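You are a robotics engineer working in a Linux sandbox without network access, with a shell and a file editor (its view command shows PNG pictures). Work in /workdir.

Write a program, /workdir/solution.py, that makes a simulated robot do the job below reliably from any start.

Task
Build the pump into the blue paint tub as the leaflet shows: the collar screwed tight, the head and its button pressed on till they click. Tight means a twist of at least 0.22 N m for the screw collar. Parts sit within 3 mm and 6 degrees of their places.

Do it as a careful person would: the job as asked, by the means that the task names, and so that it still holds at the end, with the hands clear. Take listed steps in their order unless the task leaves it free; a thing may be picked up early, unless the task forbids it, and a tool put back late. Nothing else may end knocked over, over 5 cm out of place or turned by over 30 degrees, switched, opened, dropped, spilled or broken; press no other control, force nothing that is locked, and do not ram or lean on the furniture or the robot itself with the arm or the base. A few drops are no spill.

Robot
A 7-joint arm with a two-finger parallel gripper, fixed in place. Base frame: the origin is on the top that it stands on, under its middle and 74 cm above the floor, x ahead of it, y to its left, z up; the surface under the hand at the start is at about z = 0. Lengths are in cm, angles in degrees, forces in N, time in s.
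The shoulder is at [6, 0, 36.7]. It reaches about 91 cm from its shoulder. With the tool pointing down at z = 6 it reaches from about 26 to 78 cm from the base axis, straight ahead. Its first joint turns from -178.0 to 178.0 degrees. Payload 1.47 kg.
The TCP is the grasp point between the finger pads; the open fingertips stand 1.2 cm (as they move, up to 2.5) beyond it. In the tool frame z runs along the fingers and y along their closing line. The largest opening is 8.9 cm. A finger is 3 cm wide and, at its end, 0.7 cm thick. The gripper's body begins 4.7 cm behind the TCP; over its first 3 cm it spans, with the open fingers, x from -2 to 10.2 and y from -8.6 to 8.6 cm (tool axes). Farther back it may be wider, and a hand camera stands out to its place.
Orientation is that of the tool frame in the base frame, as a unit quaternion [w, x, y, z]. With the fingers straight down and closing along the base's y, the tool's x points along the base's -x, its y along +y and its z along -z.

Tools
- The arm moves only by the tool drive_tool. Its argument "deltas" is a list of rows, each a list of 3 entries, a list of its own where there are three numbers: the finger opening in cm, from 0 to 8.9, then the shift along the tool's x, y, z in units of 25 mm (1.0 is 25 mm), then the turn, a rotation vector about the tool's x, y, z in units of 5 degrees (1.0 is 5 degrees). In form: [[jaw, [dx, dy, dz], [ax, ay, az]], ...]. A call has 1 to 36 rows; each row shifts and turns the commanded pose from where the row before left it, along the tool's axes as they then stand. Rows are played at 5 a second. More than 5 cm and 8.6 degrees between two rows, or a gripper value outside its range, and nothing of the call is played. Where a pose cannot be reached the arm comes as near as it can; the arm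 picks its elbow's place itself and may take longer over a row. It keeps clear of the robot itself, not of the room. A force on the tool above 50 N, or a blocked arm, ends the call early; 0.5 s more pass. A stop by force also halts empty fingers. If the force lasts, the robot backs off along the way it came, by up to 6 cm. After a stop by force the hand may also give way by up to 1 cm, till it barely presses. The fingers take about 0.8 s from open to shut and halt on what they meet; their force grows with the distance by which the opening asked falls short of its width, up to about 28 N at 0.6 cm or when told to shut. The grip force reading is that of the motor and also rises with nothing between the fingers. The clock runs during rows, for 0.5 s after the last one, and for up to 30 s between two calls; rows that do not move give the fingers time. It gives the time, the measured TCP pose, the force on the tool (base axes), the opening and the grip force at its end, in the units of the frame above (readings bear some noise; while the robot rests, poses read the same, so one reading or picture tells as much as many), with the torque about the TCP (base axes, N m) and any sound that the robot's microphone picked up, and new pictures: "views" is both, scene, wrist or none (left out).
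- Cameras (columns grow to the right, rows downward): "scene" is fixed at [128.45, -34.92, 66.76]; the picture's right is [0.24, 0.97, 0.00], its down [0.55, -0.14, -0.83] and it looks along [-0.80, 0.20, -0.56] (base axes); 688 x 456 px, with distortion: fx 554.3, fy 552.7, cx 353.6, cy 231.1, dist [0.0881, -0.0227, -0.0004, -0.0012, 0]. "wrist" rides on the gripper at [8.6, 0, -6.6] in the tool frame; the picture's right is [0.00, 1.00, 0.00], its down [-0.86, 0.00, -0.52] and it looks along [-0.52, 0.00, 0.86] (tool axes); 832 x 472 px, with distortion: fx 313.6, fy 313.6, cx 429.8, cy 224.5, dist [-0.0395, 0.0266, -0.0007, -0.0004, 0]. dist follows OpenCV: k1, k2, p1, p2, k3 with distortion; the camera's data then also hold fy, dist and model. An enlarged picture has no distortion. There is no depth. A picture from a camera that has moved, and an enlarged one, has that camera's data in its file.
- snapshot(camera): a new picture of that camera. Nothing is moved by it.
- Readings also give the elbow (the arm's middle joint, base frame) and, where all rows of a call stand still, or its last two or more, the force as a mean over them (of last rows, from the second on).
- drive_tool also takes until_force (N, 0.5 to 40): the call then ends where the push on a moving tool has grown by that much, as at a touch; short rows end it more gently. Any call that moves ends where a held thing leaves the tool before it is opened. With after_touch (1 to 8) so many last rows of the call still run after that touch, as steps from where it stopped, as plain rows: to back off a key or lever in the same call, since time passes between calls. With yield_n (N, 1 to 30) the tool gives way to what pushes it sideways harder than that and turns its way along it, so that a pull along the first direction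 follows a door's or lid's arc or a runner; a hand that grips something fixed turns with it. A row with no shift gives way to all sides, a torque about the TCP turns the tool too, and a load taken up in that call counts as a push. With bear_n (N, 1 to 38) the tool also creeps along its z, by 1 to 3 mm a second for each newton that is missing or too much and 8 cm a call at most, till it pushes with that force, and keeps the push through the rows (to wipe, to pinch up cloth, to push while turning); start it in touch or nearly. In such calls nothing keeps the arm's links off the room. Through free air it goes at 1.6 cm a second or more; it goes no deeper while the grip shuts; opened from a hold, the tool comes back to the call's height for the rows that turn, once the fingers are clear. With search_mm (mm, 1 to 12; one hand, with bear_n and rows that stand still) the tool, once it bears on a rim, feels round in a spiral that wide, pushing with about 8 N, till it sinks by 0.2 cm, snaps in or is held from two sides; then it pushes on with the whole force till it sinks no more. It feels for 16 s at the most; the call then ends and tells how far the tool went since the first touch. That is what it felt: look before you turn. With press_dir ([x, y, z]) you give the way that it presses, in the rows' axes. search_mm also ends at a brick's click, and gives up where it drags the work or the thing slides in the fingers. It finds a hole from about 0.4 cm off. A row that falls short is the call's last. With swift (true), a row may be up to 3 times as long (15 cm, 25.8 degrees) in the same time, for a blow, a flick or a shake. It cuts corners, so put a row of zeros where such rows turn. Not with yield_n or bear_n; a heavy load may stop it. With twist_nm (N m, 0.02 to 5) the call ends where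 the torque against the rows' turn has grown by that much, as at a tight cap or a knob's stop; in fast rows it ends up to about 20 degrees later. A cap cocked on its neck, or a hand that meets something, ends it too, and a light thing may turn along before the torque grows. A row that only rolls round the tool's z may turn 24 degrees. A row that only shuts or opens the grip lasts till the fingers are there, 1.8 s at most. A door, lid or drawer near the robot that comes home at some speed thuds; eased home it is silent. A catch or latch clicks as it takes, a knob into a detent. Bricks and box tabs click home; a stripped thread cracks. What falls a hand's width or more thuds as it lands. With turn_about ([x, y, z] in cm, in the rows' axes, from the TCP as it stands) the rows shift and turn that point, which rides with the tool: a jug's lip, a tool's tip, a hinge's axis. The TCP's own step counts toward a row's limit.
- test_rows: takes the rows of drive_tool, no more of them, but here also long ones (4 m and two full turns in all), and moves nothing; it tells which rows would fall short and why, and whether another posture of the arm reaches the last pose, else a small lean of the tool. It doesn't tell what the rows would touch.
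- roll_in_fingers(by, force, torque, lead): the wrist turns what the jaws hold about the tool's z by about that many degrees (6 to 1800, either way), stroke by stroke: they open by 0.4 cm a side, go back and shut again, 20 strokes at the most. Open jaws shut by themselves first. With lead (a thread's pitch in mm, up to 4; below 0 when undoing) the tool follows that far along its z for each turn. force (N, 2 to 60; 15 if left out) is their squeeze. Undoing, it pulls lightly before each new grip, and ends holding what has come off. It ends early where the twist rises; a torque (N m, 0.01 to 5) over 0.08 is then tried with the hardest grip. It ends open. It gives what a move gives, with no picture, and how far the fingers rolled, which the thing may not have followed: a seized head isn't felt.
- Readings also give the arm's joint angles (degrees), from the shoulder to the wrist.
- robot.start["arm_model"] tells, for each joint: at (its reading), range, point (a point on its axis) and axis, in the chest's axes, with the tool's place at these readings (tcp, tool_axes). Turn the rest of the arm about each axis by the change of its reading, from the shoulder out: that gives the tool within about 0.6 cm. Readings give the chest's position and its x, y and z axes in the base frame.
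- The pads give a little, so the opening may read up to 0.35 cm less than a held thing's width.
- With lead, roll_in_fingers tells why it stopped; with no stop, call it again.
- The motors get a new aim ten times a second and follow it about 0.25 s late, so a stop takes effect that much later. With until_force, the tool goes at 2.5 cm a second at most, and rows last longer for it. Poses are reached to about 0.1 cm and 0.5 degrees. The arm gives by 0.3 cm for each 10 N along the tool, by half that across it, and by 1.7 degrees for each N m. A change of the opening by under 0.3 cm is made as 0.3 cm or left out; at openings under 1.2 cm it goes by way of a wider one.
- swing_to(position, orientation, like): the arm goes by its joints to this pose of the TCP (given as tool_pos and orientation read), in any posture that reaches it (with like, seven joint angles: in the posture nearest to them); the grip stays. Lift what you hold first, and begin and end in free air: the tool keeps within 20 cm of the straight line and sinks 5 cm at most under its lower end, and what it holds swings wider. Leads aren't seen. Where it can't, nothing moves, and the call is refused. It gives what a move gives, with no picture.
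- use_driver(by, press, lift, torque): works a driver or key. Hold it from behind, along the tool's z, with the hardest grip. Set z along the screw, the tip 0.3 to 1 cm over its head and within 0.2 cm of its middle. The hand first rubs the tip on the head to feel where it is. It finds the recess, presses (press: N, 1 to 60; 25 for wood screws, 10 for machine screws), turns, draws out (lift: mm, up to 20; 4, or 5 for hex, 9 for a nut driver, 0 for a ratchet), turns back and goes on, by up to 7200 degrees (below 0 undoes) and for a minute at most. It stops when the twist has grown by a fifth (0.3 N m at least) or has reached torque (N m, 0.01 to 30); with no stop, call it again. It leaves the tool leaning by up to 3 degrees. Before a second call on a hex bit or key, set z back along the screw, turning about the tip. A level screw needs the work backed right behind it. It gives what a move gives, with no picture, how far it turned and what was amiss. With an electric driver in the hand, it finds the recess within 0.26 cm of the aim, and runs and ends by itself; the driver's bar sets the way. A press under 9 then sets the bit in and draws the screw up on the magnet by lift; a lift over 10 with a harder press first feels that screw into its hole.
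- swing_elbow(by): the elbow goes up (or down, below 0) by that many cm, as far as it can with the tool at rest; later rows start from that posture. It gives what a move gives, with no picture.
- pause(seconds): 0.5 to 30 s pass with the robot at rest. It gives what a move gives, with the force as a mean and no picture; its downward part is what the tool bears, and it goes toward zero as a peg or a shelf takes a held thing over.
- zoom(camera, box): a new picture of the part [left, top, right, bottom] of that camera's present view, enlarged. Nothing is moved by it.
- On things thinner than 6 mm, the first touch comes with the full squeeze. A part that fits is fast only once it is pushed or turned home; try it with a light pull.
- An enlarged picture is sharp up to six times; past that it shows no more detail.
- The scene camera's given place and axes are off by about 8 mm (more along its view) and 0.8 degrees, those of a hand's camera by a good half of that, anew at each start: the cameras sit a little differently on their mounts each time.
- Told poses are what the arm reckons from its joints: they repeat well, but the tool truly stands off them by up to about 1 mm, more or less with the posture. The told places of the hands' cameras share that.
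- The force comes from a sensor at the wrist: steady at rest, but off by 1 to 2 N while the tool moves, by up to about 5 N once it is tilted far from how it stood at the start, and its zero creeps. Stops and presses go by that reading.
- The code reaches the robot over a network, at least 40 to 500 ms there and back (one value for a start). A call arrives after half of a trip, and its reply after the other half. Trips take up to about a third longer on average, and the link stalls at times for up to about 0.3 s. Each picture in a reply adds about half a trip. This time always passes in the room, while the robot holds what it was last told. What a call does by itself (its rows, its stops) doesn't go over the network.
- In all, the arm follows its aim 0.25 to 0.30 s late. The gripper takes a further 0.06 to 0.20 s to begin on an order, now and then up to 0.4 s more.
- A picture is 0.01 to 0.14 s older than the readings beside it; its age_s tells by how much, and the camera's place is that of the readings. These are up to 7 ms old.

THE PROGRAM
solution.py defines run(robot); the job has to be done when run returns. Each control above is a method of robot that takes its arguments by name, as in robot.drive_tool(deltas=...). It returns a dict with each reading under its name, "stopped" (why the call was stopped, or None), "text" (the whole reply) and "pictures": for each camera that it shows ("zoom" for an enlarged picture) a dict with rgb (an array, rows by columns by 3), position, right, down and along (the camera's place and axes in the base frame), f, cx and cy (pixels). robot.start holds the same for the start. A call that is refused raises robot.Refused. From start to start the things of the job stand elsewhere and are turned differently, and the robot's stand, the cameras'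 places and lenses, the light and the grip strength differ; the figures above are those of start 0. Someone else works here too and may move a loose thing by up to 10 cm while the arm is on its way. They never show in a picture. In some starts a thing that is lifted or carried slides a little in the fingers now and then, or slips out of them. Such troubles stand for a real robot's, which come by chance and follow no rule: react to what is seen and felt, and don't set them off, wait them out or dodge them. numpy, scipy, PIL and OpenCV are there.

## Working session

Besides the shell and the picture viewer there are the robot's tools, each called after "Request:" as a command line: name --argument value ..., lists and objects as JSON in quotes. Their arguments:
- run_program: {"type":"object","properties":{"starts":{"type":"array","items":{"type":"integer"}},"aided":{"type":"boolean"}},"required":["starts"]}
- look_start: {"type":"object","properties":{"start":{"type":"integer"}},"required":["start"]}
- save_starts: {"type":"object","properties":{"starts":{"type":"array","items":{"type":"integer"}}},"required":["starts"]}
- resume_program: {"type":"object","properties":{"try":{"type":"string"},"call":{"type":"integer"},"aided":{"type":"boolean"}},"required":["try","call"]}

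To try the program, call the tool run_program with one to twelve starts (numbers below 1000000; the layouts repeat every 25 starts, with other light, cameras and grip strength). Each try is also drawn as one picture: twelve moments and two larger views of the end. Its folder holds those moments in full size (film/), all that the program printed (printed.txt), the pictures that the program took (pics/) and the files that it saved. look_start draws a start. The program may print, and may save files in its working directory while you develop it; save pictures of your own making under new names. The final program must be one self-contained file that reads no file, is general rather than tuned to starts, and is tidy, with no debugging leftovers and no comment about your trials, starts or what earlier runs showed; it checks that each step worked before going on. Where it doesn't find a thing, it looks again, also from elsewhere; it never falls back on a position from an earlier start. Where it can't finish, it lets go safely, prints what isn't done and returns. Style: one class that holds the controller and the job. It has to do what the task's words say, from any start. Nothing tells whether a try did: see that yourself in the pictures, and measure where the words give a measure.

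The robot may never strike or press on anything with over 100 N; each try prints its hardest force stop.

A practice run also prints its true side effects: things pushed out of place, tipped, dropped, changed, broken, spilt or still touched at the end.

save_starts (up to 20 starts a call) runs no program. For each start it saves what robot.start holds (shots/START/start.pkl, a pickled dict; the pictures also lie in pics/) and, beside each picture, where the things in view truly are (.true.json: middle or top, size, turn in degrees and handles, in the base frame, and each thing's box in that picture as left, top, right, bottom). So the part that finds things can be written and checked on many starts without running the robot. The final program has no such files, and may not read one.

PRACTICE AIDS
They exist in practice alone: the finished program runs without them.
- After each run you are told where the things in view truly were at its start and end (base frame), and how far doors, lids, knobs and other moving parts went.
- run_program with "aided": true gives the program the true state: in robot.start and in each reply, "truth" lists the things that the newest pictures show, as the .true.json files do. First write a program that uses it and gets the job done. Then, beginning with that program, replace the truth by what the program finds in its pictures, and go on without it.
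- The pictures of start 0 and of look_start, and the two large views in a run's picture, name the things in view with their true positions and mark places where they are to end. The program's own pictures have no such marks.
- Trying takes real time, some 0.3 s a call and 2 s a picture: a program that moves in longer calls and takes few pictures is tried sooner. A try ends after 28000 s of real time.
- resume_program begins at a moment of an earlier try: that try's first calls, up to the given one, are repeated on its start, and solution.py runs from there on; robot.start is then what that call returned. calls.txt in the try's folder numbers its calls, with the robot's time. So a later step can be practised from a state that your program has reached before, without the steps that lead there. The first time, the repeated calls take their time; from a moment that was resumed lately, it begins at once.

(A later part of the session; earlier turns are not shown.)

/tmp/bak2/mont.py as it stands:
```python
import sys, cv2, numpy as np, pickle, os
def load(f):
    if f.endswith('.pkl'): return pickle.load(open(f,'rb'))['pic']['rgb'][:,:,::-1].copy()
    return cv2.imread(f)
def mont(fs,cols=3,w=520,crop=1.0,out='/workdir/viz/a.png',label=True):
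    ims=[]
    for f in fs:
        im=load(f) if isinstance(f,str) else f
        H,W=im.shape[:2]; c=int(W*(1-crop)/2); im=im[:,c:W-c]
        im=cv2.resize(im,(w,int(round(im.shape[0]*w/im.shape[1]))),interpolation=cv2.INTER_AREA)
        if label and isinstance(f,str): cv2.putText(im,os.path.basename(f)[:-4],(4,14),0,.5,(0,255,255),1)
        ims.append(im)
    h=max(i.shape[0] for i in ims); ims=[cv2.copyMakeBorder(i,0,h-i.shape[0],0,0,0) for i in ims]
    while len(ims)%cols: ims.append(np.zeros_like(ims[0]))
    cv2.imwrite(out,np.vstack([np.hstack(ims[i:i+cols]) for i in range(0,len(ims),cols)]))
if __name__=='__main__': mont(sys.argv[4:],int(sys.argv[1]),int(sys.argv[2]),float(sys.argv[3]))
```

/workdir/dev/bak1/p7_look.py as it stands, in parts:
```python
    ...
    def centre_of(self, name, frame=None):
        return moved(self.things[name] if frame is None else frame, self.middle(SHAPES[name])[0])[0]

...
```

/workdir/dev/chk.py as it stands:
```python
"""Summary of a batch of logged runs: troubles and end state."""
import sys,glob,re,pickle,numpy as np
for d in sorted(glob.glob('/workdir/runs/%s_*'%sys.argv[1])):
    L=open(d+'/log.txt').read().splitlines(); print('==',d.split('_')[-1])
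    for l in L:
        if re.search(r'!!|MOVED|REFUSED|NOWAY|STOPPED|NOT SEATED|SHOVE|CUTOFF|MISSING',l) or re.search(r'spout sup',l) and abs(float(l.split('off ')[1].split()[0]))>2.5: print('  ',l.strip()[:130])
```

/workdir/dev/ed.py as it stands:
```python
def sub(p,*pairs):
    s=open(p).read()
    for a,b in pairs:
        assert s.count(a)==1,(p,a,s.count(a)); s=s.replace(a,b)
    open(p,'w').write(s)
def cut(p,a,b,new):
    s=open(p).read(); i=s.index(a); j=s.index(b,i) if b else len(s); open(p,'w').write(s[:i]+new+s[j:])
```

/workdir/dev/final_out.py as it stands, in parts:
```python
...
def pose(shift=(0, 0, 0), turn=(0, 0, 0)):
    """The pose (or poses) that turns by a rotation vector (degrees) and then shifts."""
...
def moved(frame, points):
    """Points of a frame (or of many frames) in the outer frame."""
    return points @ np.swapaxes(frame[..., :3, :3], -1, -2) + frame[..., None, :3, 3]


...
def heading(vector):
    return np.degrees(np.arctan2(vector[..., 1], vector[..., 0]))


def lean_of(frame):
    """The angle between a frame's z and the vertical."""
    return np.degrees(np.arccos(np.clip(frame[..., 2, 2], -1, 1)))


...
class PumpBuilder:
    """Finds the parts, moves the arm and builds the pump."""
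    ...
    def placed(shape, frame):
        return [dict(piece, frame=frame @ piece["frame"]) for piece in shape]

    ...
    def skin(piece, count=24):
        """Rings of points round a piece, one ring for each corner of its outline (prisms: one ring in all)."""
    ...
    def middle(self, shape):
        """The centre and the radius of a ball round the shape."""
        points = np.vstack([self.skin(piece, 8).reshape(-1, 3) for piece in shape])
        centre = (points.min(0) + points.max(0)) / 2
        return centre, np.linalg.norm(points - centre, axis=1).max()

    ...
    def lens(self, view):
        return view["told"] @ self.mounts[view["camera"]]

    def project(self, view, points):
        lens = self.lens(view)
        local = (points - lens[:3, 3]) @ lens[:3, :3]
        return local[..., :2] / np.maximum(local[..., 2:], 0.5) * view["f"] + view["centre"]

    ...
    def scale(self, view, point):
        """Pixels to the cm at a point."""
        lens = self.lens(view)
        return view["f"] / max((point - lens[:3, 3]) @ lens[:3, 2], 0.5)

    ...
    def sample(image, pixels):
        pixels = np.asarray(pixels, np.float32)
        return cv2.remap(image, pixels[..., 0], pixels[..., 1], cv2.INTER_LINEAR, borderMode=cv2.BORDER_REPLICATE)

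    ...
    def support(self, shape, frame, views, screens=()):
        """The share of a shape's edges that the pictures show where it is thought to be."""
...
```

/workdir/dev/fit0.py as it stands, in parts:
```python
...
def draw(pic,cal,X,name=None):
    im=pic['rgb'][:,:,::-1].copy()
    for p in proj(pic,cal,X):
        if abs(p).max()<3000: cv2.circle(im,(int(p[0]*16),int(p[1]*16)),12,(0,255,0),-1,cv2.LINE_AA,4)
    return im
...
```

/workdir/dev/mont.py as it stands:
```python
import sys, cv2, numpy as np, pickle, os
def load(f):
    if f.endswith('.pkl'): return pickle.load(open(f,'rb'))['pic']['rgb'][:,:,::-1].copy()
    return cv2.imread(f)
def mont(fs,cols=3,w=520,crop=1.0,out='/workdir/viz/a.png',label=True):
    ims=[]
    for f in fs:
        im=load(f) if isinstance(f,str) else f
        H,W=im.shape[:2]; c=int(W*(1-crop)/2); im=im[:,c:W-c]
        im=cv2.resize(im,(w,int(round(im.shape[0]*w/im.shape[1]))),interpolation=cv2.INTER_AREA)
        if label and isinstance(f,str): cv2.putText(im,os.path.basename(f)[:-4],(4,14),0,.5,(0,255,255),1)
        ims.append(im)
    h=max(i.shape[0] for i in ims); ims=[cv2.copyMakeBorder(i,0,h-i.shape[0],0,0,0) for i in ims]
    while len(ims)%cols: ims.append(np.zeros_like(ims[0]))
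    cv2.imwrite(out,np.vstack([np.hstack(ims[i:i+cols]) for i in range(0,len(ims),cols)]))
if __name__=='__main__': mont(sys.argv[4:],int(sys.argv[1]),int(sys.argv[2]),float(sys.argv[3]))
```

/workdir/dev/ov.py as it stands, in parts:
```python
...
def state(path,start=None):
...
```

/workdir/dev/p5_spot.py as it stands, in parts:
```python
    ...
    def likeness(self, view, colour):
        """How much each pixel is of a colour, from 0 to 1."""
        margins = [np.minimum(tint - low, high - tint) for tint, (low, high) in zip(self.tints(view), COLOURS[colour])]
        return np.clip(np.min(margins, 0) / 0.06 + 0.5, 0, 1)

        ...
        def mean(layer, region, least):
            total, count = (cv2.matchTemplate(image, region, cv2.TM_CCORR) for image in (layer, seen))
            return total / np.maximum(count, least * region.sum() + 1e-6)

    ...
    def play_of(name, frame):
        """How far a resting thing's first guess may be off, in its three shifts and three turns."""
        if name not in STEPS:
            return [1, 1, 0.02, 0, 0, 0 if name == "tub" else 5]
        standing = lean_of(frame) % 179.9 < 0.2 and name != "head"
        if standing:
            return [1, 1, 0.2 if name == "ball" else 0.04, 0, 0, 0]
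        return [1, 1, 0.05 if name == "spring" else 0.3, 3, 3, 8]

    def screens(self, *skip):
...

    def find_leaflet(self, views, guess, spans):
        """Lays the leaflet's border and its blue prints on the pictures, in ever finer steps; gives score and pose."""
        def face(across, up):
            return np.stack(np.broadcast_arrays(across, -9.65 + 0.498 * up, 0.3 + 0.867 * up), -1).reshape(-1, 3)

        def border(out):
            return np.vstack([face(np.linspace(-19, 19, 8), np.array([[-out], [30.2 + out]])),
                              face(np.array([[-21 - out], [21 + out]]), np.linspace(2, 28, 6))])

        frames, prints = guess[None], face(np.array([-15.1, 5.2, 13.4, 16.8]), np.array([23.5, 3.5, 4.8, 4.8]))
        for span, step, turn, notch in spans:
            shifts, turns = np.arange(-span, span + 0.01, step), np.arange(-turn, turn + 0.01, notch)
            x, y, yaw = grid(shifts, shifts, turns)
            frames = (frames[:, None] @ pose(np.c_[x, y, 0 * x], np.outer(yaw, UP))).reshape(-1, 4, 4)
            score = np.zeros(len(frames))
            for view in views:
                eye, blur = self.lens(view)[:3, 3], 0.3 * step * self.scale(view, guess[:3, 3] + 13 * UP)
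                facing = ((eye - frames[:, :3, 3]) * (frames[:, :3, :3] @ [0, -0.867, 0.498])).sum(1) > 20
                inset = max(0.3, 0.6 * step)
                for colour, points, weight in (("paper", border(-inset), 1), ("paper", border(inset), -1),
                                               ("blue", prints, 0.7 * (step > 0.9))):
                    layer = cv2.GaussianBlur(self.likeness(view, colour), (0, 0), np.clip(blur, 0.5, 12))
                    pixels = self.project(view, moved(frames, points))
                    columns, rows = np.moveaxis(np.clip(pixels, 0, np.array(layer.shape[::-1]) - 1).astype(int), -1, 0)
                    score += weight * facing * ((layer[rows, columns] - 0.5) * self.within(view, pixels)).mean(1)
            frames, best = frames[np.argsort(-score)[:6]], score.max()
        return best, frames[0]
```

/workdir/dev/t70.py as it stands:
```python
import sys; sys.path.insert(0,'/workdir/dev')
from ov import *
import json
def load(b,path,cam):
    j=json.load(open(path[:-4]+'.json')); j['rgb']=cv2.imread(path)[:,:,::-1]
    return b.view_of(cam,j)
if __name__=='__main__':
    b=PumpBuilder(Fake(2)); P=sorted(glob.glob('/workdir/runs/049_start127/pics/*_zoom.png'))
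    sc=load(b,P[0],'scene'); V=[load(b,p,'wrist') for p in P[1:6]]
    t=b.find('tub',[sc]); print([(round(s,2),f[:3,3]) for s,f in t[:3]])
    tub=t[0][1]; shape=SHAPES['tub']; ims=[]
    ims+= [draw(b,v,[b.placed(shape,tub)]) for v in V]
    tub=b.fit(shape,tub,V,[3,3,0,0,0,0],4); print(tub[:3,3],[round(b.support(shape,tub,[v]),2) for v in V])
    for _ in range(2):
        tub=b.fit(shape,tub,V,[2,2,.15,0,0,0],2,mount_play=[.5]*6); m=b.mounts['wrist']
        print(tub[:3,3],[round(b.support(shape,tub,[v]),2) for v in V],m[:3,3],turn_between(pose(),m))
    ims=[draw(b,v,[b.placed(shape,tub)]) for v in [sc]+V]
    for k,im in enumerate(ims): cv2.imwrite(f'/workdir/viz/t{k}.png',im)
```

```bash
cd /workdir && python dev/chk.py 053
```

```text
== start128
   STOPPED swing_to the held thing left the tool; the commanded pose is now the measured one [61.24, -0.82, 11.95] [-1.6, -0.4, -2.8]
   [60|114|245|v6] !! setback: the arm was stopped on its way (the held thing left the tool; the commanded pose is now the measured o
   NOT SEATED 1.52
   [330|438|621|v42] !! setback: the fingers met something over the collar
   STOPPED roll_in_fingers the twist at the wrist rose to the torque asked for [47.78, 20.84, 16.94] [0.4, 0.0, 0.3]
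   [636|893|1518|v70] !! DONE
== start129
   REFUSED swing_to it found no way there; nothing moved [ 55.  11.   3. 132.  -6.  40. -29.] [ 73.  11.   0. 122. -74.  92. 144.] [4
   STOPPED swing_to the held thing left the tool; the commanded pose is now the measured one [29.38, 37.43, 21.74] [7.9, -1.3, 5.6]
   [289|385|568|v36] !! setback: the arm was stopped on its way (the held thing left the tool; the commanded pose is now the measured
   [370|504|674|v42] !! setback: the collar was not found
   [448|627|797|v47] !! setback: the collar was not found
   [526|743|916|v52] !! setback: the collar was not found
   [605|860|1028|v57] !! setback: the collar was not found
   [682|973|1134|v62] !! setback: the collar was not found
   [763|1102|1260|v69] !! setback: the collar is no longer where it was
   [764|1107|1263|v69] !! ['the collar is not built in', 'the sleeve is not built in', 'the head is not built in', 'the button is not
== start130
   REFUSED swing_to it found no way there; nothing moved [ 74.  34.   2. 110.   2.  60.   6.] [  22.   -4.   -0.  131.   54.   88. -1
   STOPPED roll_in_fingers the twist at the wrist rose to the torque asked for [30.09, 31.41, 16.96] [0.3, -0.4, 0.0]
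   [570|802|1421|v61] !! DONE
== start131
   [278|361|566|v37] !! setback: the collar is not between the fingers as it should be
   REFUSED swing_to it found no way there; nothing moved [  68.   24.   28.  133.   -9.   56. -166.] [ 22. -10.   0. 136. -43.  33.  
   STOPPED roll_in_fingers the twist at the wrist rose to the torque asked for [53.66, 16.08, 16.68] [0.5, 0.6, -0.3]
   [628|859|1463|v67] spout sup 0.76 off 4.2 err [ 0.16  0.21 -0.39] lean 2/1 yaw -0.4
   [653|892|1497|v69] !! DONE
== start132
   REFUSED swing_to it found no way there; nothing moved [-92. -70.  -4. 141.  -5.  93.   5.] [-80. -74.   0. 149.  -5.  90.  20.] [ 
   STOPPED roll_in_fingers the twist at the wrist rose to the torque asked for [40.97, 12.53, 17.0] [0.1, -0.1, 0.2]
   [502|804|1286|v56] !! setback: the button is not between the fingers as it should be
   [595|928|1510|v64] !! DONE
== start133
   STOPPED roll_in_fingers the twist at the wrist rose to the torque asked for [57.18, -16.94, 16.94] [-0.3, 0.3, 0.1]
   [575|757|1385|v61] !! DONE
== start134
   [143|210|373|v18] !! setback: the spring is no longer where it was
   [328|427|750|v24] !! setback: the spring did not go in
   REFUSED swing_to it found no way there; nothing moved [ 69.  26.   1.  99. -51.  91. 133.] [26. 45.  0. 84. -8. 95. -8.] [48. 17. 
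   REFUSED swing_to it found no way there; nothing moved [26. 44.  0. 84. -8. 95. -8.] [ -18.   63.   -0.   69.   36.   98. -149.] [5
   REFUSED swing_to it found no way there; nothing moved [  4.  26.   2. 127. -18.  25. -97.] [ 75.  16.   0. 110. -72.  96. 149.] [4
   STOPPED roll_in_fingers the twist at the wrist rose to the torque asked for [41.62, 36.23, 17.01] [-0.1, -0.2, -0.2]
   [788|1068|1827|v71] !! DONE
== start135
   REFUSED swing_to it found no way there; nothing moved [ -8.  -1.   1. 165. -35.  31. -29.] [ 11.   7.   0. 117. -61.  82. 133.] [ 
   STOPPED roll_in_fingers the twist at the wrist rose to the torque asked for [54.27, -11.96, 16.94] [-0.4, -0.5, 0.3]
   [564|917|1537|v60] !! DONE
```

```bash
cd /workdir && sed -i "s/if re.search(r'!!|MOVED|REFUSED|NOWAY|STOPPED|/if re.search(r'!!|MOVED|NOWAY|STOPPED [sd]|/" dev/chk.py; sed -n '/== collar/,$p' runs/053_start129/log.txt | grep -v stack | cut -c1-190 | head -50; ls runs/053_start129/*collar*jpg | head -30; python dev/mont.py 3 520 1 $(ls runs/053_start129/*collar*jpg | head -9)
```

```text
[266|354|541|v32] == collar 262 231
[273|362|550|v33] locate collar 1.43 ['0.88@0', '0.59@180', '0.26@92'] [10.69 35.98  0.1 ] err [ 0.09 -0.02  0.1 ] lean 0/0
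   plan collar direct  lean 0 [0.   0.   3.01] 0.5s
[277|369|556|v35] pick collar sup 0.91 d 0.02 err [ 0.1  -0.03  0.09] lean 0/0 tool lean 0
   STOPPED swing_to the held thing left the tool; the commanded pose is now the measured one [29.38, 37.43, 21.74] [7.9, -1.3, 5.6]
[289|385|568|v36] !! setback: the arm was stopped on its way (the held thing left the tool; the commanded pose is now the measured one)
[291|388|570|v36] == collar 262 236
[298|395|578|v37] locate collar 0.65 ['0.31@96', '0.28@90', '0.27@0'] [25.04 39.28  3.49] err [-0.   -0.07 -0.17] lean 96/34
[307|407|592|v38] locate collar 0.75 ['0.29@91', '0.29@91', '0.25@0'] [24.82 39.29  3.35] err [-0.26 -0.01 -0.18] lean 91/34
[326|436|618|v39] locate collar 0.78 ['0.28@95', '0.26@84', '0.28@0'] [24.83 39.33  3.42] err [-0.18 -0.1  -0.21] lean 95/34
[329|442|623|v40] locate collar 0.47 ['0.02@92'] [11.75 11.48  2.7 ] err [-11.28 -28.56  -0.85] lean 92/34
[370|504|674|v41] locate collar 0.63 ['0.27@92', '0.26@89', '0.29@0'] [24.7  39.28  3.26] err [-0.33 -0.12 -0.28] lean 92/34
[370|504|674|v42] !! setback: the collar was not found
[370|504|674|v42] == collar 455 405
[377|515|686|v43] locate collar 0.67 ['0.33@89', '0.29@91', '0.27@0'] [22.03 38.38  3.24] err [-0.19 -0.05 -0.24] lean 89/34
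[386|529|701|v44] locate collar 0.74 ['0.27@90', '0.23@94', '0.23@0'] [21.45 38.3   2.8 ] err [-0.8  -0.01 -0.7 ] lean 90/34
[405|557|730|v45] locate collar 0.81 ['0.24@91', '0.20@86', '0.19@180'] [25.14 39.12  3.11] err [ 0.05 -0.16 -0.41] lean 91/34
[448|627|797|v46] locate collar 0.65 ['0.31@87', '0.21@89', '0.14@180'] [25.3  39.85  3.6 ] err [0.36 0.31 0.19] lean 87/34
[448|627|797|v47] !! setback: the collar was not found
[448|627|797|v47] == collar 455 302
[455|637|809|v48] locate collar 0.70 ['0.31@89', '0.33@97', '0.30@0'] [22.04 38.29  3.31] err [-0.22  0.02 -0.17] lean 89/34
[464|650|824|v49] locate collar 0.72 ['0.31@94', '0.25@94', '0.29@0'] [25.4  38.82  3.66] err [ 0.22 -0.11  0.06] lean 94/34
[483|677|854|v50] locate collar 0.76 ['0.26@86', '0.23@85', '0.23@180'] [25.2  39.59  3.39] err [ 0.2   0.14 -0.  ] lean 86/34
[526|743|916|v51] locate collar 0.61 ['0.30@87', '0.24@88', '0.14@180'] [25.32 39.83  3.62] err [0.37 0.3  0.2 ] lean 87/34
[526|743|916|v52] !! setback: the collar was not found
[526|743|916|v52] == collar 455 302
[533|752|927|v53] locate collar 0.69 ['0.29@90', '0.34@97', '0.28@0'] [22.07 38.26  3.35] err [-0.19 -0.01 -0.15] lean 90/34
[542|765|941|v54] locate collar 0.74 ['0.34@91', '0.27@0', '0.25@93'] [21.81 38.13  3.14] err [-0.48 -0.05 -0.37] lean 91/34
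[561|792|969|v55] locate collar 0.80 ['0.31@85', '0.27@95', '0.21@180'] [22.55 37.45  2.82] err [ 0.04 -0.35 -0.54] lean 85/34
[605|860|1028|v56] locate collar 0.59 ['0.25@92', '0.22@84', '0.16@180'] [25.48 39.43  3.62] err [0.46 0.01 0.07] lean 92/34
[605|860|1028|v57] !! setback: the collar was not found
[605|860|1028|v57] == collar 455 302
[612|870|1037|v58] locate collar 0.71 ['0.35@92', '0.29@90', '0.28@0'] [25.47 38.86  3.73] err [ 0.31 -0.2   0.17] lean 92/34
[621|882|1051|v59] locate collar 0.75 ['0.34@89', '0.28@95', '0.28@0'] [21.86 38.16  3.06] err [-0.43 -0.06 -0.41] lean 89/34
[640|910|1076|v60] locate collar 0.78 ['0.26@86', '0.23@90', '0.19@180'] [22.4  37.84  3.29] err [ 0.07 -0.26 -0.12] lean 86/34
[682|973|1134|v61] locate collar 0.63 ['0.28@91', '0.27@95', '0.27@0'] [22.13 38.39  3.37] err [-0.09 -0.05 -0.15] lean 91/34
[682|973|1134|v62] !! setback: the collar was not found
[683|980|1139|v62] == collar 455 302
[690|986|1149|v63] locate collar 0.69 ['0.26@89', '0.29@95', '0.24@0'] [22.11 38.18  3.32] err [-0.16 -0.06 -0.15] lean 89/34
[699|999|1164|v64] locate collar 0.72 ['0.33@91', '0.27@96', '0.29@0'] [21.82 38.4   3.08] err [-0.4  -0.05 -0.44] lean 91/34
[717|1029|1194|v65] locate collar 0.74 ['0.48@96', '0.38@89', '0.38@0'] [25.26 37.95  3.49] err [ 0.22 -0.1  -0.17] lean 96/34
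[759|1094|1252|v66] locate collar 0.63 ['0.29@91', '0.25@91', '0.29@0'] [25.05 39.06  3.43] err [-0.08 -0.09 -0.09] lean 91/34
   plan collar direct  lean 60 [0.   0.85 3.2 ] 0.5s
[763|1102|1260|v68] pick collar sup 0.34 d 0.17 err [ 0.37 -0.14 -0.14] lean 97/34 tool lean 36
[763|1102|1260|v69] !! setback: the collar is no longer where it was
[764|1107|1263|v69] !! ['the collar is not built in', 'the sleeve is not built in', 'the head is not built in', 'the button is not built in']
runs/053_start129/v033_loc_collar_0.jpg
runs/053_start129/v035_pick_collar_0.jpg
runs/053_start129/v037_loc_collar_0.jpg
runs/053_start129/v038_loc_collar_0.jpg
runs/053_start129/v039_loc_collar_0.jpg
runs/053_start129/v040_loc_collar_0.jpg
runs/053_start129/v041_loc_collar_0.jpg
runs/053_start129/v043_loc_collar_0.jpg
runs/053_start129/v044_loc_collar_0.jpg
runs/053_start129/v045_loc_collar_0.jpg
runs/053_start129/v046_loc_collar_0.jpg
runs/053_start129/v048_loc_collar_0.jpg
runs/053_start129/v049_loc_collar_0.jpg
runs/053_start129/v050_loc_collar_0.jpg
runs/053_start129/v051_loc_collar_0.jpg
runs/053_start129/v053_loc_collar_0.jpg
runs/053_start129/v054_loc_collar_0.jpg
runs/053_start129/v055_loc_collar_0.jpg
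runs/053_start129/v056_loc_collar_0.jpg
runs/053_start129/v058_loc_collar_0.jpg
runs/053_start129/v059_loc_collar_0.jpg
runs/053_start129/v060_loc_collar_0.jpg
runs/053_start129/v061_loc_collar_0.jpg
runs/053_start129/v063_loc_collar_0.jpg
runs/053_start129/v064_loc_collar_0.jpg
runs/053_start129/v065_loc_collar_0.jpg
runs/053_start129/v066_loc_collar_0.jpg
runs/053_start129/v068_pick_collar_0.jpg
```

View /workdir/viz/a.png

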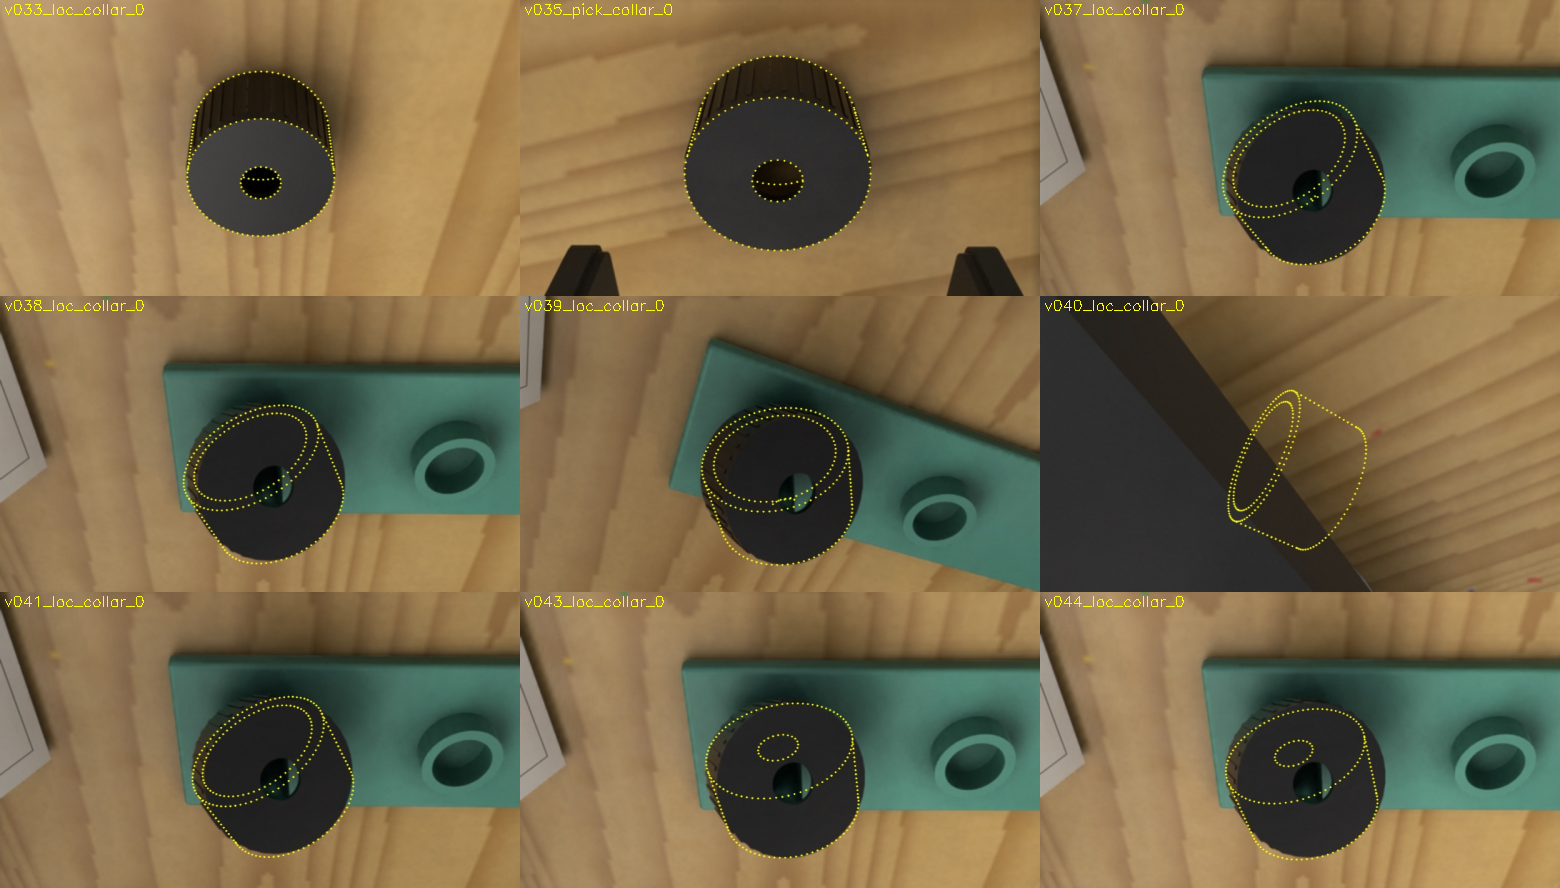

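```bash
cd /workdir && sed -n '/== spring/,/== piston/p' runs/053_start134/log.txt | grep -v stack | cut -c1-220 | head -60; python - <<'E'
import glob,re
R={'head':(0,90,180),'barrel':(85,),'collar':(0,90,180),'bush':(0,53,90,180),'piston':(0,94),'sleeve':(0,90,180),'button':(0,45,90,180),'spring':(0,90,180)}
seen=set()
for f in sorted(glob.glob('/workdir/runs/*/log.txt')):
    for l in open(f):
        m=re.search(r"\|v(\d+)\] locate (\w+) \S+ \['([\d.]+)@.*err \[(.*?)\] lean (\d+)/(\d+)",l)
        if m and m[2] in R and min(abs(int(m[6])-r) for r in R[m[2]])>7 and max(abs(float(x)) for x in m[4].split())<3:
            k=(f,m[2],m[6])
            if k not in seen: seen.add(k); print(f.split('/')[3],'v'+m[1],m[2],m[3],m[4],m[5],m[6])
E
```

```text
[132|193|345|v14] == spring 262 227
[139|200|363|v15] locate spring 0.96 ['0.80@0', '0.61@91', '0.57@91'] [56.52 31.3   0.04] err [0.12 0.   0.04] lean 0/0
   plan spring direct  lean 0 [0.   0.   4.11] 1.1s
[143|210|373|v17] pick spring sup 0.03 d 0.40 err [6.69 3.44 0.92] lean 0/90 tool lean 0
[143|210|373|v18] !! setback: the spring is no longer where it was
[144|215|377|v18] == spring 262 227
[151|223|390|v19] locate spring 0.86 ['0.81@87', '0.77@90', '0.80@86'] [47.75 26.75  0.93] err [ 0.05 -0.16 -0.08] lean 87/90
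   plan spring direct  lean 60 [0.   2.01 4.15] 0.3s
[155|228|395|v21] pick spring sup 0.73 d 0.15 err [ 0.11 -0.09  0.05] lean 83/90 tool lean 27
[174|250|423|v22] held spring sup ['0.80', '0.56'] err [ 0.15 -0.15 -0.05] lean 0/7 slid [-0.   -0.08  0.31] [ 0. -0.  0.] | barrel err [ 0.11 -0.08 -0.01] lean 0/0
 19.53/3 19.53/5 19.53/8 19.44/9 19.41/10 19.36/12 19.26/13 19.15/14   entry [0. 0.] z 14.90 [ 1.1 -5.4 14.1] None
 19.45/4 19.45/5 19.44/6 19.43/10 19.41/12 19.35/14 19.34/14   entry [0.22 0.  ] z 15.10 [-1.  -3.6 14.2] None
 19.57/3 19.56/5 19.56/7 19.54/8 19.53/12 19.52/14   entry [0.   0.22] z 15.29 [-2.1 -2.9 14.5] None
 19.54/3 19.51/5 19.49/7 19.49/9 19.48/11 19.47/13 19.46/17   entry [-0.22  0.  ] z 15.21 [-0.1 -1.8 16.9] None
 19.36/3 19.36/6 19.35/7 19.35/9 19.29/12 19.27/13 19.12/12 19.09/14   entry [-0.   -0.22] z 14.86 [ 0.9 -3.7 14.4] None
[257|343|602|v23] held spring sup ['0.69', '0.39'] err [ 0.4  -0.37 -0.27] lean 0/28 slid [ 0.   -0.05  0.  ] [ 0. -0.  0.] | barrel err [ 0.07 -0.1  -0.01] lean 0/0
 19.36/3 19.36/5 19.35/8 19.34/9 19.34/11 19.33/15   entry [0. 0.] z 15.07 [-1.8 -2.7 15.1] None
 19.37/3 19.36/5 19.35/6 19.34/9 19.32/10 19.30/13 19.23/15   entry [0.22 0.  ] z 14.98 [-1.5 -3.1 14.8] None
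 19.38/3 19.38/6 19.38/8 19.37/11 19.37/13 19.36/15   entry [0.   0.22] z 15.12 [-1.7 -3.6 15.2] None
 19.46/3 19.47/4 19.45/6 19.44/8 19.42/10 19.41/12 19.38/14 19.37/16   entry [-0.22  0.  ] z 15.11 [-1.1 -2.1 16.5] None
 19.32/3 19.30/5 19.29/7 19.26/10 19.25/13 19.24/15   entry [-0.   -0.22] z 14.98 [ 0.2 -1.9 14.7] None
[328|427|750|v24] !! setback: the spring did not go in
   REFUSED swing_to it found no way there; nothing moved [ 69.  26.   1.  99. -51.  91. 133.] [26. 45.  0. 84. -8. 95. -8.] [48. 17. 16.]
   REFUSED swing_to it found no way there; nothing moved [26. 44.  0. 84. -8. 95. -8.] [ -18.   63.   -0.   69.   36.   98. -149.] [57. -0. 10.]
[337|448|781|v24] == spring 262 228
[344|456|795|v25] locate spring 0.85 ['0.79@88', '0.77@89', '0.51@0'] [56.07  1.08  0.96] err [ 0.14 -0.04 -0.08] lean 88/90
   plan spring direct  lean 80 [0.   1.89 3.56] 1.1s
[349|464|803|v27] pick spring sup 0.75 d 0.13 err [ 0.18 -0.13  0.  ] lean 87/90 tool lean 8
   REFUSED swing_to it found no way there; nothing moved [  4.  26.   2. 127. -18.  25. -97.] [ 75.  16.   0. 110. -72.  96. 149.] [41. 37. 40.]
[368|489|834|v28] held spring sup ['0.80', '0.61'] err [ 0.02 -0.07 -0.04] lean 0/3 slid [0.   0.03 0.11] [-0.  0. -0.] | barrel err [ 0.04 -0.07 -0.04] lean 0/0
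   entry [0. 0.] z 14.19 [ 0.  -0.2 -0.1] None
   lowered z 13.95 want 14.00 [-0.1 -0.2 -0.1] None
[385|506|855|v29] bore spring sup 0.95 share 0.28
[385|506|855|v30] == piston 262 228
021_start39 v29 spring 0.69  0.06 -0.45 -0.6  92 109
034_start35 v6 button 0.58 -0.24 -0.33  0.2  80 33
047_start104 v57 head 0.63  0.05 -0.   -0.   72 69
053_start129 v37 collar 0.31 -0.   -0.07 -0.17 96 34
```

```bash
cd /workdir && python - <<'E'
import glob,re,collections
D=collections.defaultdict(list)
for f in sorted(glob.glob('/workdir/runs/0[3-5]*/log.txt')):
    for l in open(f):
        m=re.search(r"\|v(\d+)\] pick (\w+) sup ([\d.]+) .*err \[(.*?)\] lean (\d+)/(\d+)",l)
        if m and int(m[6]) not in(0,180) and float(m[3])>.45 and max(abs(float(x)) for x in m[4].split())<1:
            a,b=int(m[5]),int(m[6]); e=min(abs(a-b),abs(180-a-b)) if m[2] in('spring','sleeve') else abs(a-b)
            if m[2]!='ball': D[m[2]].append((e,b,f.split('/')[3]+'/v'+m[1]))
for k,v in D.items(): print(k,len(v),collections.Counter(e for e,_,_ in v).most_common(),'truth',sorted(collections.Counter(b for _,b,_ in v).items()),[x for x in v if x[0]>3])
E
sed -n '/def rests/,/^    def match/p' dev/p5_spot.py | head -5
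```

```text
barrel 62 [(0, 44), (1, 18)] truth [(80, 4), (85, 46), (87, 3), (89, 3), (90, 6)] []
spring 5 [(4, 2), (0, 1), (7, 1), (3, 1)] truth [(90, 5)] [(4, 90, '030_start50/v21'), (4, 90, '030_start75/v17'), (7, 90, '053_start134/v21')]
head 44 [(0, 41), (1, 3)] truth [(3, 43), (69, 1)] []
bush 5 [(0, 4), (1, 1)] truth [(55, 5)] []
piston 1 [(0, 1)] truth [(101, 1)] []
    def rests(self, name):
        """The poses in which a thing can rest at the origin, but for a turn about the vertical."""
        frames = [pose(turn=(lean, 0, 0)) for lean in LOOKS[name][2]]
        frames = [raised(frame, -self.lowest(name, frame)) for frame in frames]
        return frames + [pose(ON_PEG * UP, (0, 3, 0))] * (name == "head")
```

```bash
cd /workdir/dev && cat > e5.py <<'E'
from ed import *
sub('p5_spot.py',('''        return [1, 1, 0.05 if name == "spring" else 0.3, 3, 3, 8]
''','''        if name == "spring" and abs(lean_of(frame) - 90) < 0.2:  # its gleams would feign a slant
            return [1, 1, 0.05, 0, 0, 8]
        return [1, 1, 0.3, 3, 3, 8]
'''),
('''    def find_leaflet(self''','''    def propped(self, name, centre, views):
        """Lays a part at any slant about a place on views from several sides; gives its pose and the least support.

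        Out of many poses, those are kept and varied in which most of its surface has its colour in all the views.
        """
        shape, screens, dice = SHAPES[name], self.screens(name), np.random.default_rng(0)
        own, size = self.middle(shape)
        rings = [self.skin(piece, 10) for piece in shape]
        points = np.vstack([np.vstack([ring, (ring[1:] + ring[:-1]) / 2]).reshape(-1, 3) for ring in rings]) - own
        layers = [cv2.GaussianBlur(self.likeness(view, LOOKS[name][0]), (0, 0), 0.2 * self.scale(view, centre))
                  for view in views]
        frames = pose(centre, dice.uniform(-180, 180, (60, 1, 3)))
        for spread in (1.5, 1, 1, 0.7, 0.5, 0.3, 0.2, 0.1):
            shifts, turns = spread * dice.normal(size=(2, 60, 50, 3)) * (np.arange(50) > 0)[:, None]
            frames = frames @ pose(0.5 * shifts, 60 * turns / size)
            spots = moved(frames.reshape(-1, 4, 4), points)
            score = sum(self.sample(layer, self.project(view, spots)).mean(1) for view, layer in zip(views, layers))
            score = score.reshape(60, 50)
            frames = frames[np.arange(60), score.argmax(1), None]
        found, tried = [], []
        for frame in frames[np.argsort(-score.max(1)), 0]:
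            axes = frame[:3, ::2] if name == "head" else frame[:3, 2]
            if len(tried) < 6 and all(abs(axes - other).max() > 0.25 for other in tried):
                tried.append(axes)
                frame = frame @ pose(-own)
                for slack in (0.5, 0, 0):
                    frame = self.fit(shape, frame, views, [0.5, 0.5, 0.5, 8, 8, 8], slack, screens)
                found.append((frame, min(self.support(shape, frame, [view], screens) for view in views)))
        return max(found, key=lambda each: each[1])

    def find_leaflet(self'''))
E
python e5.py && cat > t78.py <<'E'
from t70 import *
PumpBuilder.report=lambda *a:0
d='/workdir/runs/053_start129/'
for a,c in ((37,39),(37,41),(39,46),(45,46),(55,56),(65,66),(40,40)):
    b,V,T=state(glob.glob(d+'v%03d_*pkl'%a)[0]); V2=state(glob.glob(d+'v%03d_*pkl'%c)[0])[1]; V+=V2
    cen=np.array(T['collar']['centre']); t=time.time()
    f,s=b.propped('collar',cen+np.random.normal(size=3)*.5,V)
    print(a,c,[round(float(heading(b.lens(v)[:3,3]-cen))) for v in V],'%.2f'%s,b.centre_of('collar',f)-cen,lean_of(f),f[:3,2],'%.1fs'%(time.time()-t))
E
OMP_NUM_THREADS=1 python t78.py; sed -n '/def sightings/,/def locate/p' p7_look.py
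```

```text
37 39 [0, 20] 0.17 [-1.1  -0.25 -0.97] 76.5489868356202 [-0.94  0.26  0.23] 1.5s
37 41 [0, 1] 0.21 [-1.41  0.1  -1.36] 74.98868252131808 [-0.71  0.66  0.26] 1.4s
39 46 [20, 59] 0.18 [ 0.09  0.27 -0.55] 133.66221858791377 [ 0.59  0.41 -0.69] 1.4s
45 46 [39, 59] 0.21 [-1.05 -1.48 -1.73] 79.70804951139978 [0.1  0.98 0.18] 1.3s
55 56 [58, 58] 0.23 [-1.01 -1.68 -2.02] 81.58150886625383 [0.32 0.94 0.15] 1.3s
65 66 [160, 1] 0.25 [-0.2  -0.22 -0.31] 83.18510696279621 [0.78 0.61 0.12] 1.4s
40 40 [-103, -103] 0.00 [0.98 0.97 0.96] 80.58217844768343 [-0.7   0.7   0.16] 0.9s
    def sightings(self, name):
        """Poses in which a loose part shows from close by: each with how far it is beyond doubt, and its pictures."""
        size = self.middle(SHAPES[name])[1]
        for views in self.searches(name):
            visited = []
            for score, guess in self.find(name, views):
                centre = self.centre_of(name, guess)
                if score < 0.45 or len(visited) > 3 or any(np.linalg.norm(centre - other) < 3 for other in visited):
                    continue
                visited.append(centre)
                with contextlib.suppress(Setback):
                    close = self.look_at(centre, size + 2.5, 20 + size, 32)
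                    others = [view for view in views if self.sees(view, centre)]
                    rough = self.find(name, [close], [guess])[:3]
                    found = [self.pin_down(name, frame, close, others) for _, frame in rough]
                    frame, shown = max(found, key=lambda each: each[1] + 0.4 * self.borne_out(name, each[0], others))
                    self.report(name, score, [(frame, shown + 1e-3)] + [e for e in found if e[0] is not frame], close)  # dev
                    if name == "piston":  # yellow makes faint edges on wood, and nothing else is yellow
                        shown += 0.2 * self.coloured(name, frame, [close])
                    yield shown - 0.55 - 0.5 * self.doubt(name, frame, [close]), frame, [close, *others]

    def locate(self, name):
```

```bash
cd /workdir/dev && cat > e6.py <<'E'
from ed import *
sub('p5_spot.py',('''            spots = moved(frames.reshape(-1, 4, 4), points)
            score = sum(self.sample(layer, self.project(view, spots)).mean(1) for view, layer in zip(views, layers))
            score = score.reshape(60, 50)
''','''            score = np.zeros((60, 50))
            for view, layer in zip(views, layers):
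                pixels = self.project(view, moved(frames.reshape(-1, 4, 4), points))
                spread = (pixels - pixels.mean(1, keepdims=True)) / self.scale(view, centre)
                area = np.sqrt(np.linalg.det(np.swapaxes(spread, 1, 2) @ spread))
                score += ((self.sample(layer, pixels).mean(1) - 0.4) * area).reshape(60, 50)
'''),('for spread in (1.5, 1, 1','for step in (1.5, 1, 1'),('shifts, turns = spread *','shifts, turns = step *'))
E
python e6.py; cat >> t78.py <<'E'
    if a in(37,65):
        for k,v in enumerate(V):
            cv2.imwrite(f'/workdir/viz/t{a}{c}{k}.png',np.hstack([draw(b,v,[b.placed(SHAPES['collar'],f)]),cv2.cvtColor((255*b.likeness(v,'black')).astype(np.uint8),cv2.COLOR_GRAY2BGR)]))
E
OMP_NUM_THREADS=1 python t78.py; cd ..; python dev/mont.py 2 800 1 viz/t3739?.png viz/t6566?.png
```

```text
37 39 [0, 20] 0.21 [0.94 0.1  1.13] 51.721045389266315 [0.72 0.31 0.62] 1.5s
37 41 [0, 1] 0.29 [1.8  0.2  0.64] 119.97758196664802 [ 0.81  0.32 -0.5 ] 1.5s
39 46 [20, 59] 0.48 [0.14 0.04 0.1 ] 147.04498746160303 [-0.51  0.18 -0.84] 1.5s
45 46 [39, 59] 0.27 [1.04 0.85 0.2 ] 120.81346016810522 [ 0.76  0.41 -0.51] 1.5s
55 56 [58, 58] 0.43 [1.29 1.36 1.11] 115.85510047525587 [ 0.78  0.45 -0.44] 1.5s
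65 66 [160, 1] 0.29 [0.06 0.   0.06] 58.5553331597619 [0.37 0.77 0.52] 1.6s
40 40 [-103, -103] 0.00 [ 0.54  0.75 -3.4 ] 127.85025360730793 [-0.41 -0.68 -0.61] 1.1s
```

View /workdir/viz/a.png

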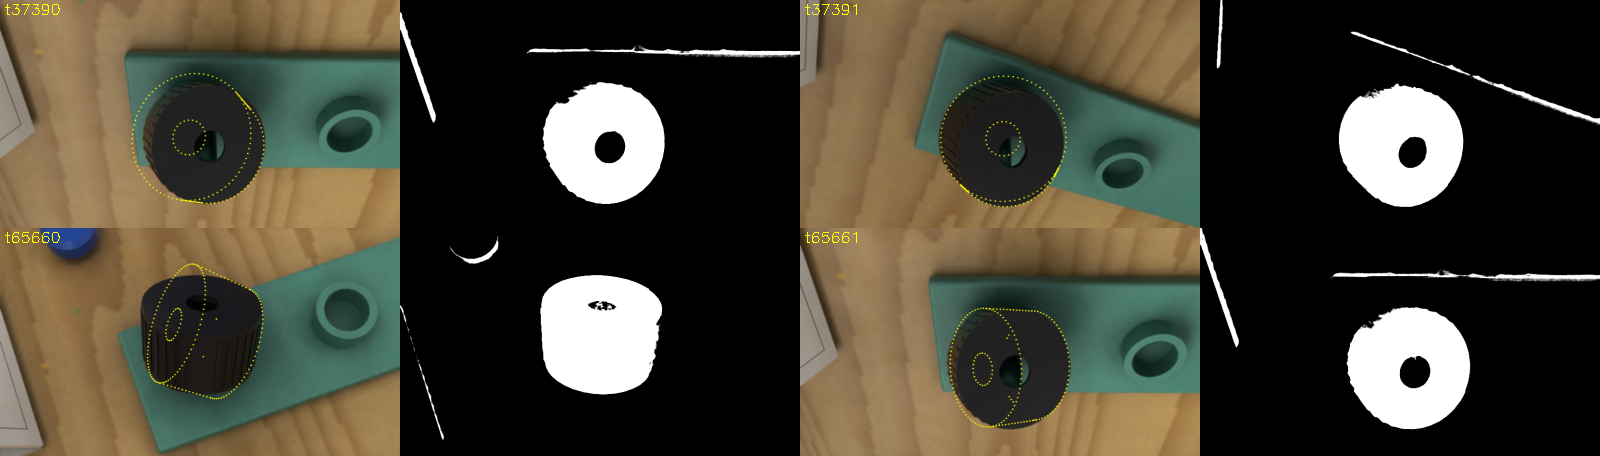

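```bash
cd /workdir && cp solution.py dev/stub_solution.py && cp dev/final_v6.py solution.py && ls dev && wc -l dev/p[0-9]*_*.py && cat dev/stub_solution.py
```

```text
__pycache__
aid.py
bad1.pkl
bad2.pkl
bak1
bak2
bak3
bak4
bak5
bak6
bak7
build.py
cfg.json
chk.py
d1.py
d2.py
drop.py
e1.py
e2.py
e3.py
e4.py
e5.py
e6.py
ed.py
final.py
final_out.py
final_v1.py
final_v2.py
final_v3.py
final_v4.py
final_v5.py
final_v6.py
fit0.py
flt.py
gv.py
hd.py
kin0.py
lib.py
log.py
mont.py
mounts.pkl
ov.py
p0_head.py
p1_geo.py
p2_shapes.py
p3_class.py
p4_arm.py
p5_see.py
p5_spot.py
p6_plan.py
p7_look.py
p8_job.py
pr1.py
pr2.py
pr3.py
pr4.py
pr5.py
pr6.py
pr7.py
pump.py
rdrop.py
rshort.py
stub_solution.py
survey0.py
sv.py
t1.py
t10.py
t11.py
t12.py
t13.py
t14.py
t15.py
t16.py
t17.py
t18.py
t19.py
t2.py
t20.py
t21.py
t22.py
t23.py
t24.py
t25.py
t26.py
t27.py
t28.py
t29.py
t3.py
t30.py
t31.py
t32.py
t33.py
t34.py
t35.py
t36.py
t37.py
t38.py
t39.py
t4.py
t40.py
t41.py
t42.py
t43.py
t44.py
t45.py
t46.py
t47.py
t48.py
t49.py
t5.py
t50.py
t51.py
t52.py
t53.py
t54.py
t55.py
t56.py
t57.py
t58.py
t6.py
t7.py
t70.py
t71.py
t72.py
t73.py
t74.py
t75.py
t76.py
t77.py
t78.py
t8.py
t9.py
    14 dev/p0_head.py
    64 dev/p1_geo.py
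   123 dev/p2_shapes.py
    29 dev/p3_class.py
   218 dev/p4_arm.py
   272 dev/p5_see.py
   257 dev/p5_spot.py
   240 dev/p6_plan.py
   348 dev/p7_look.py
   399 dev/p8_job.py
  1964 total
import sys; sys.path.insert(0,'/workdir/dev')
from log import run
```

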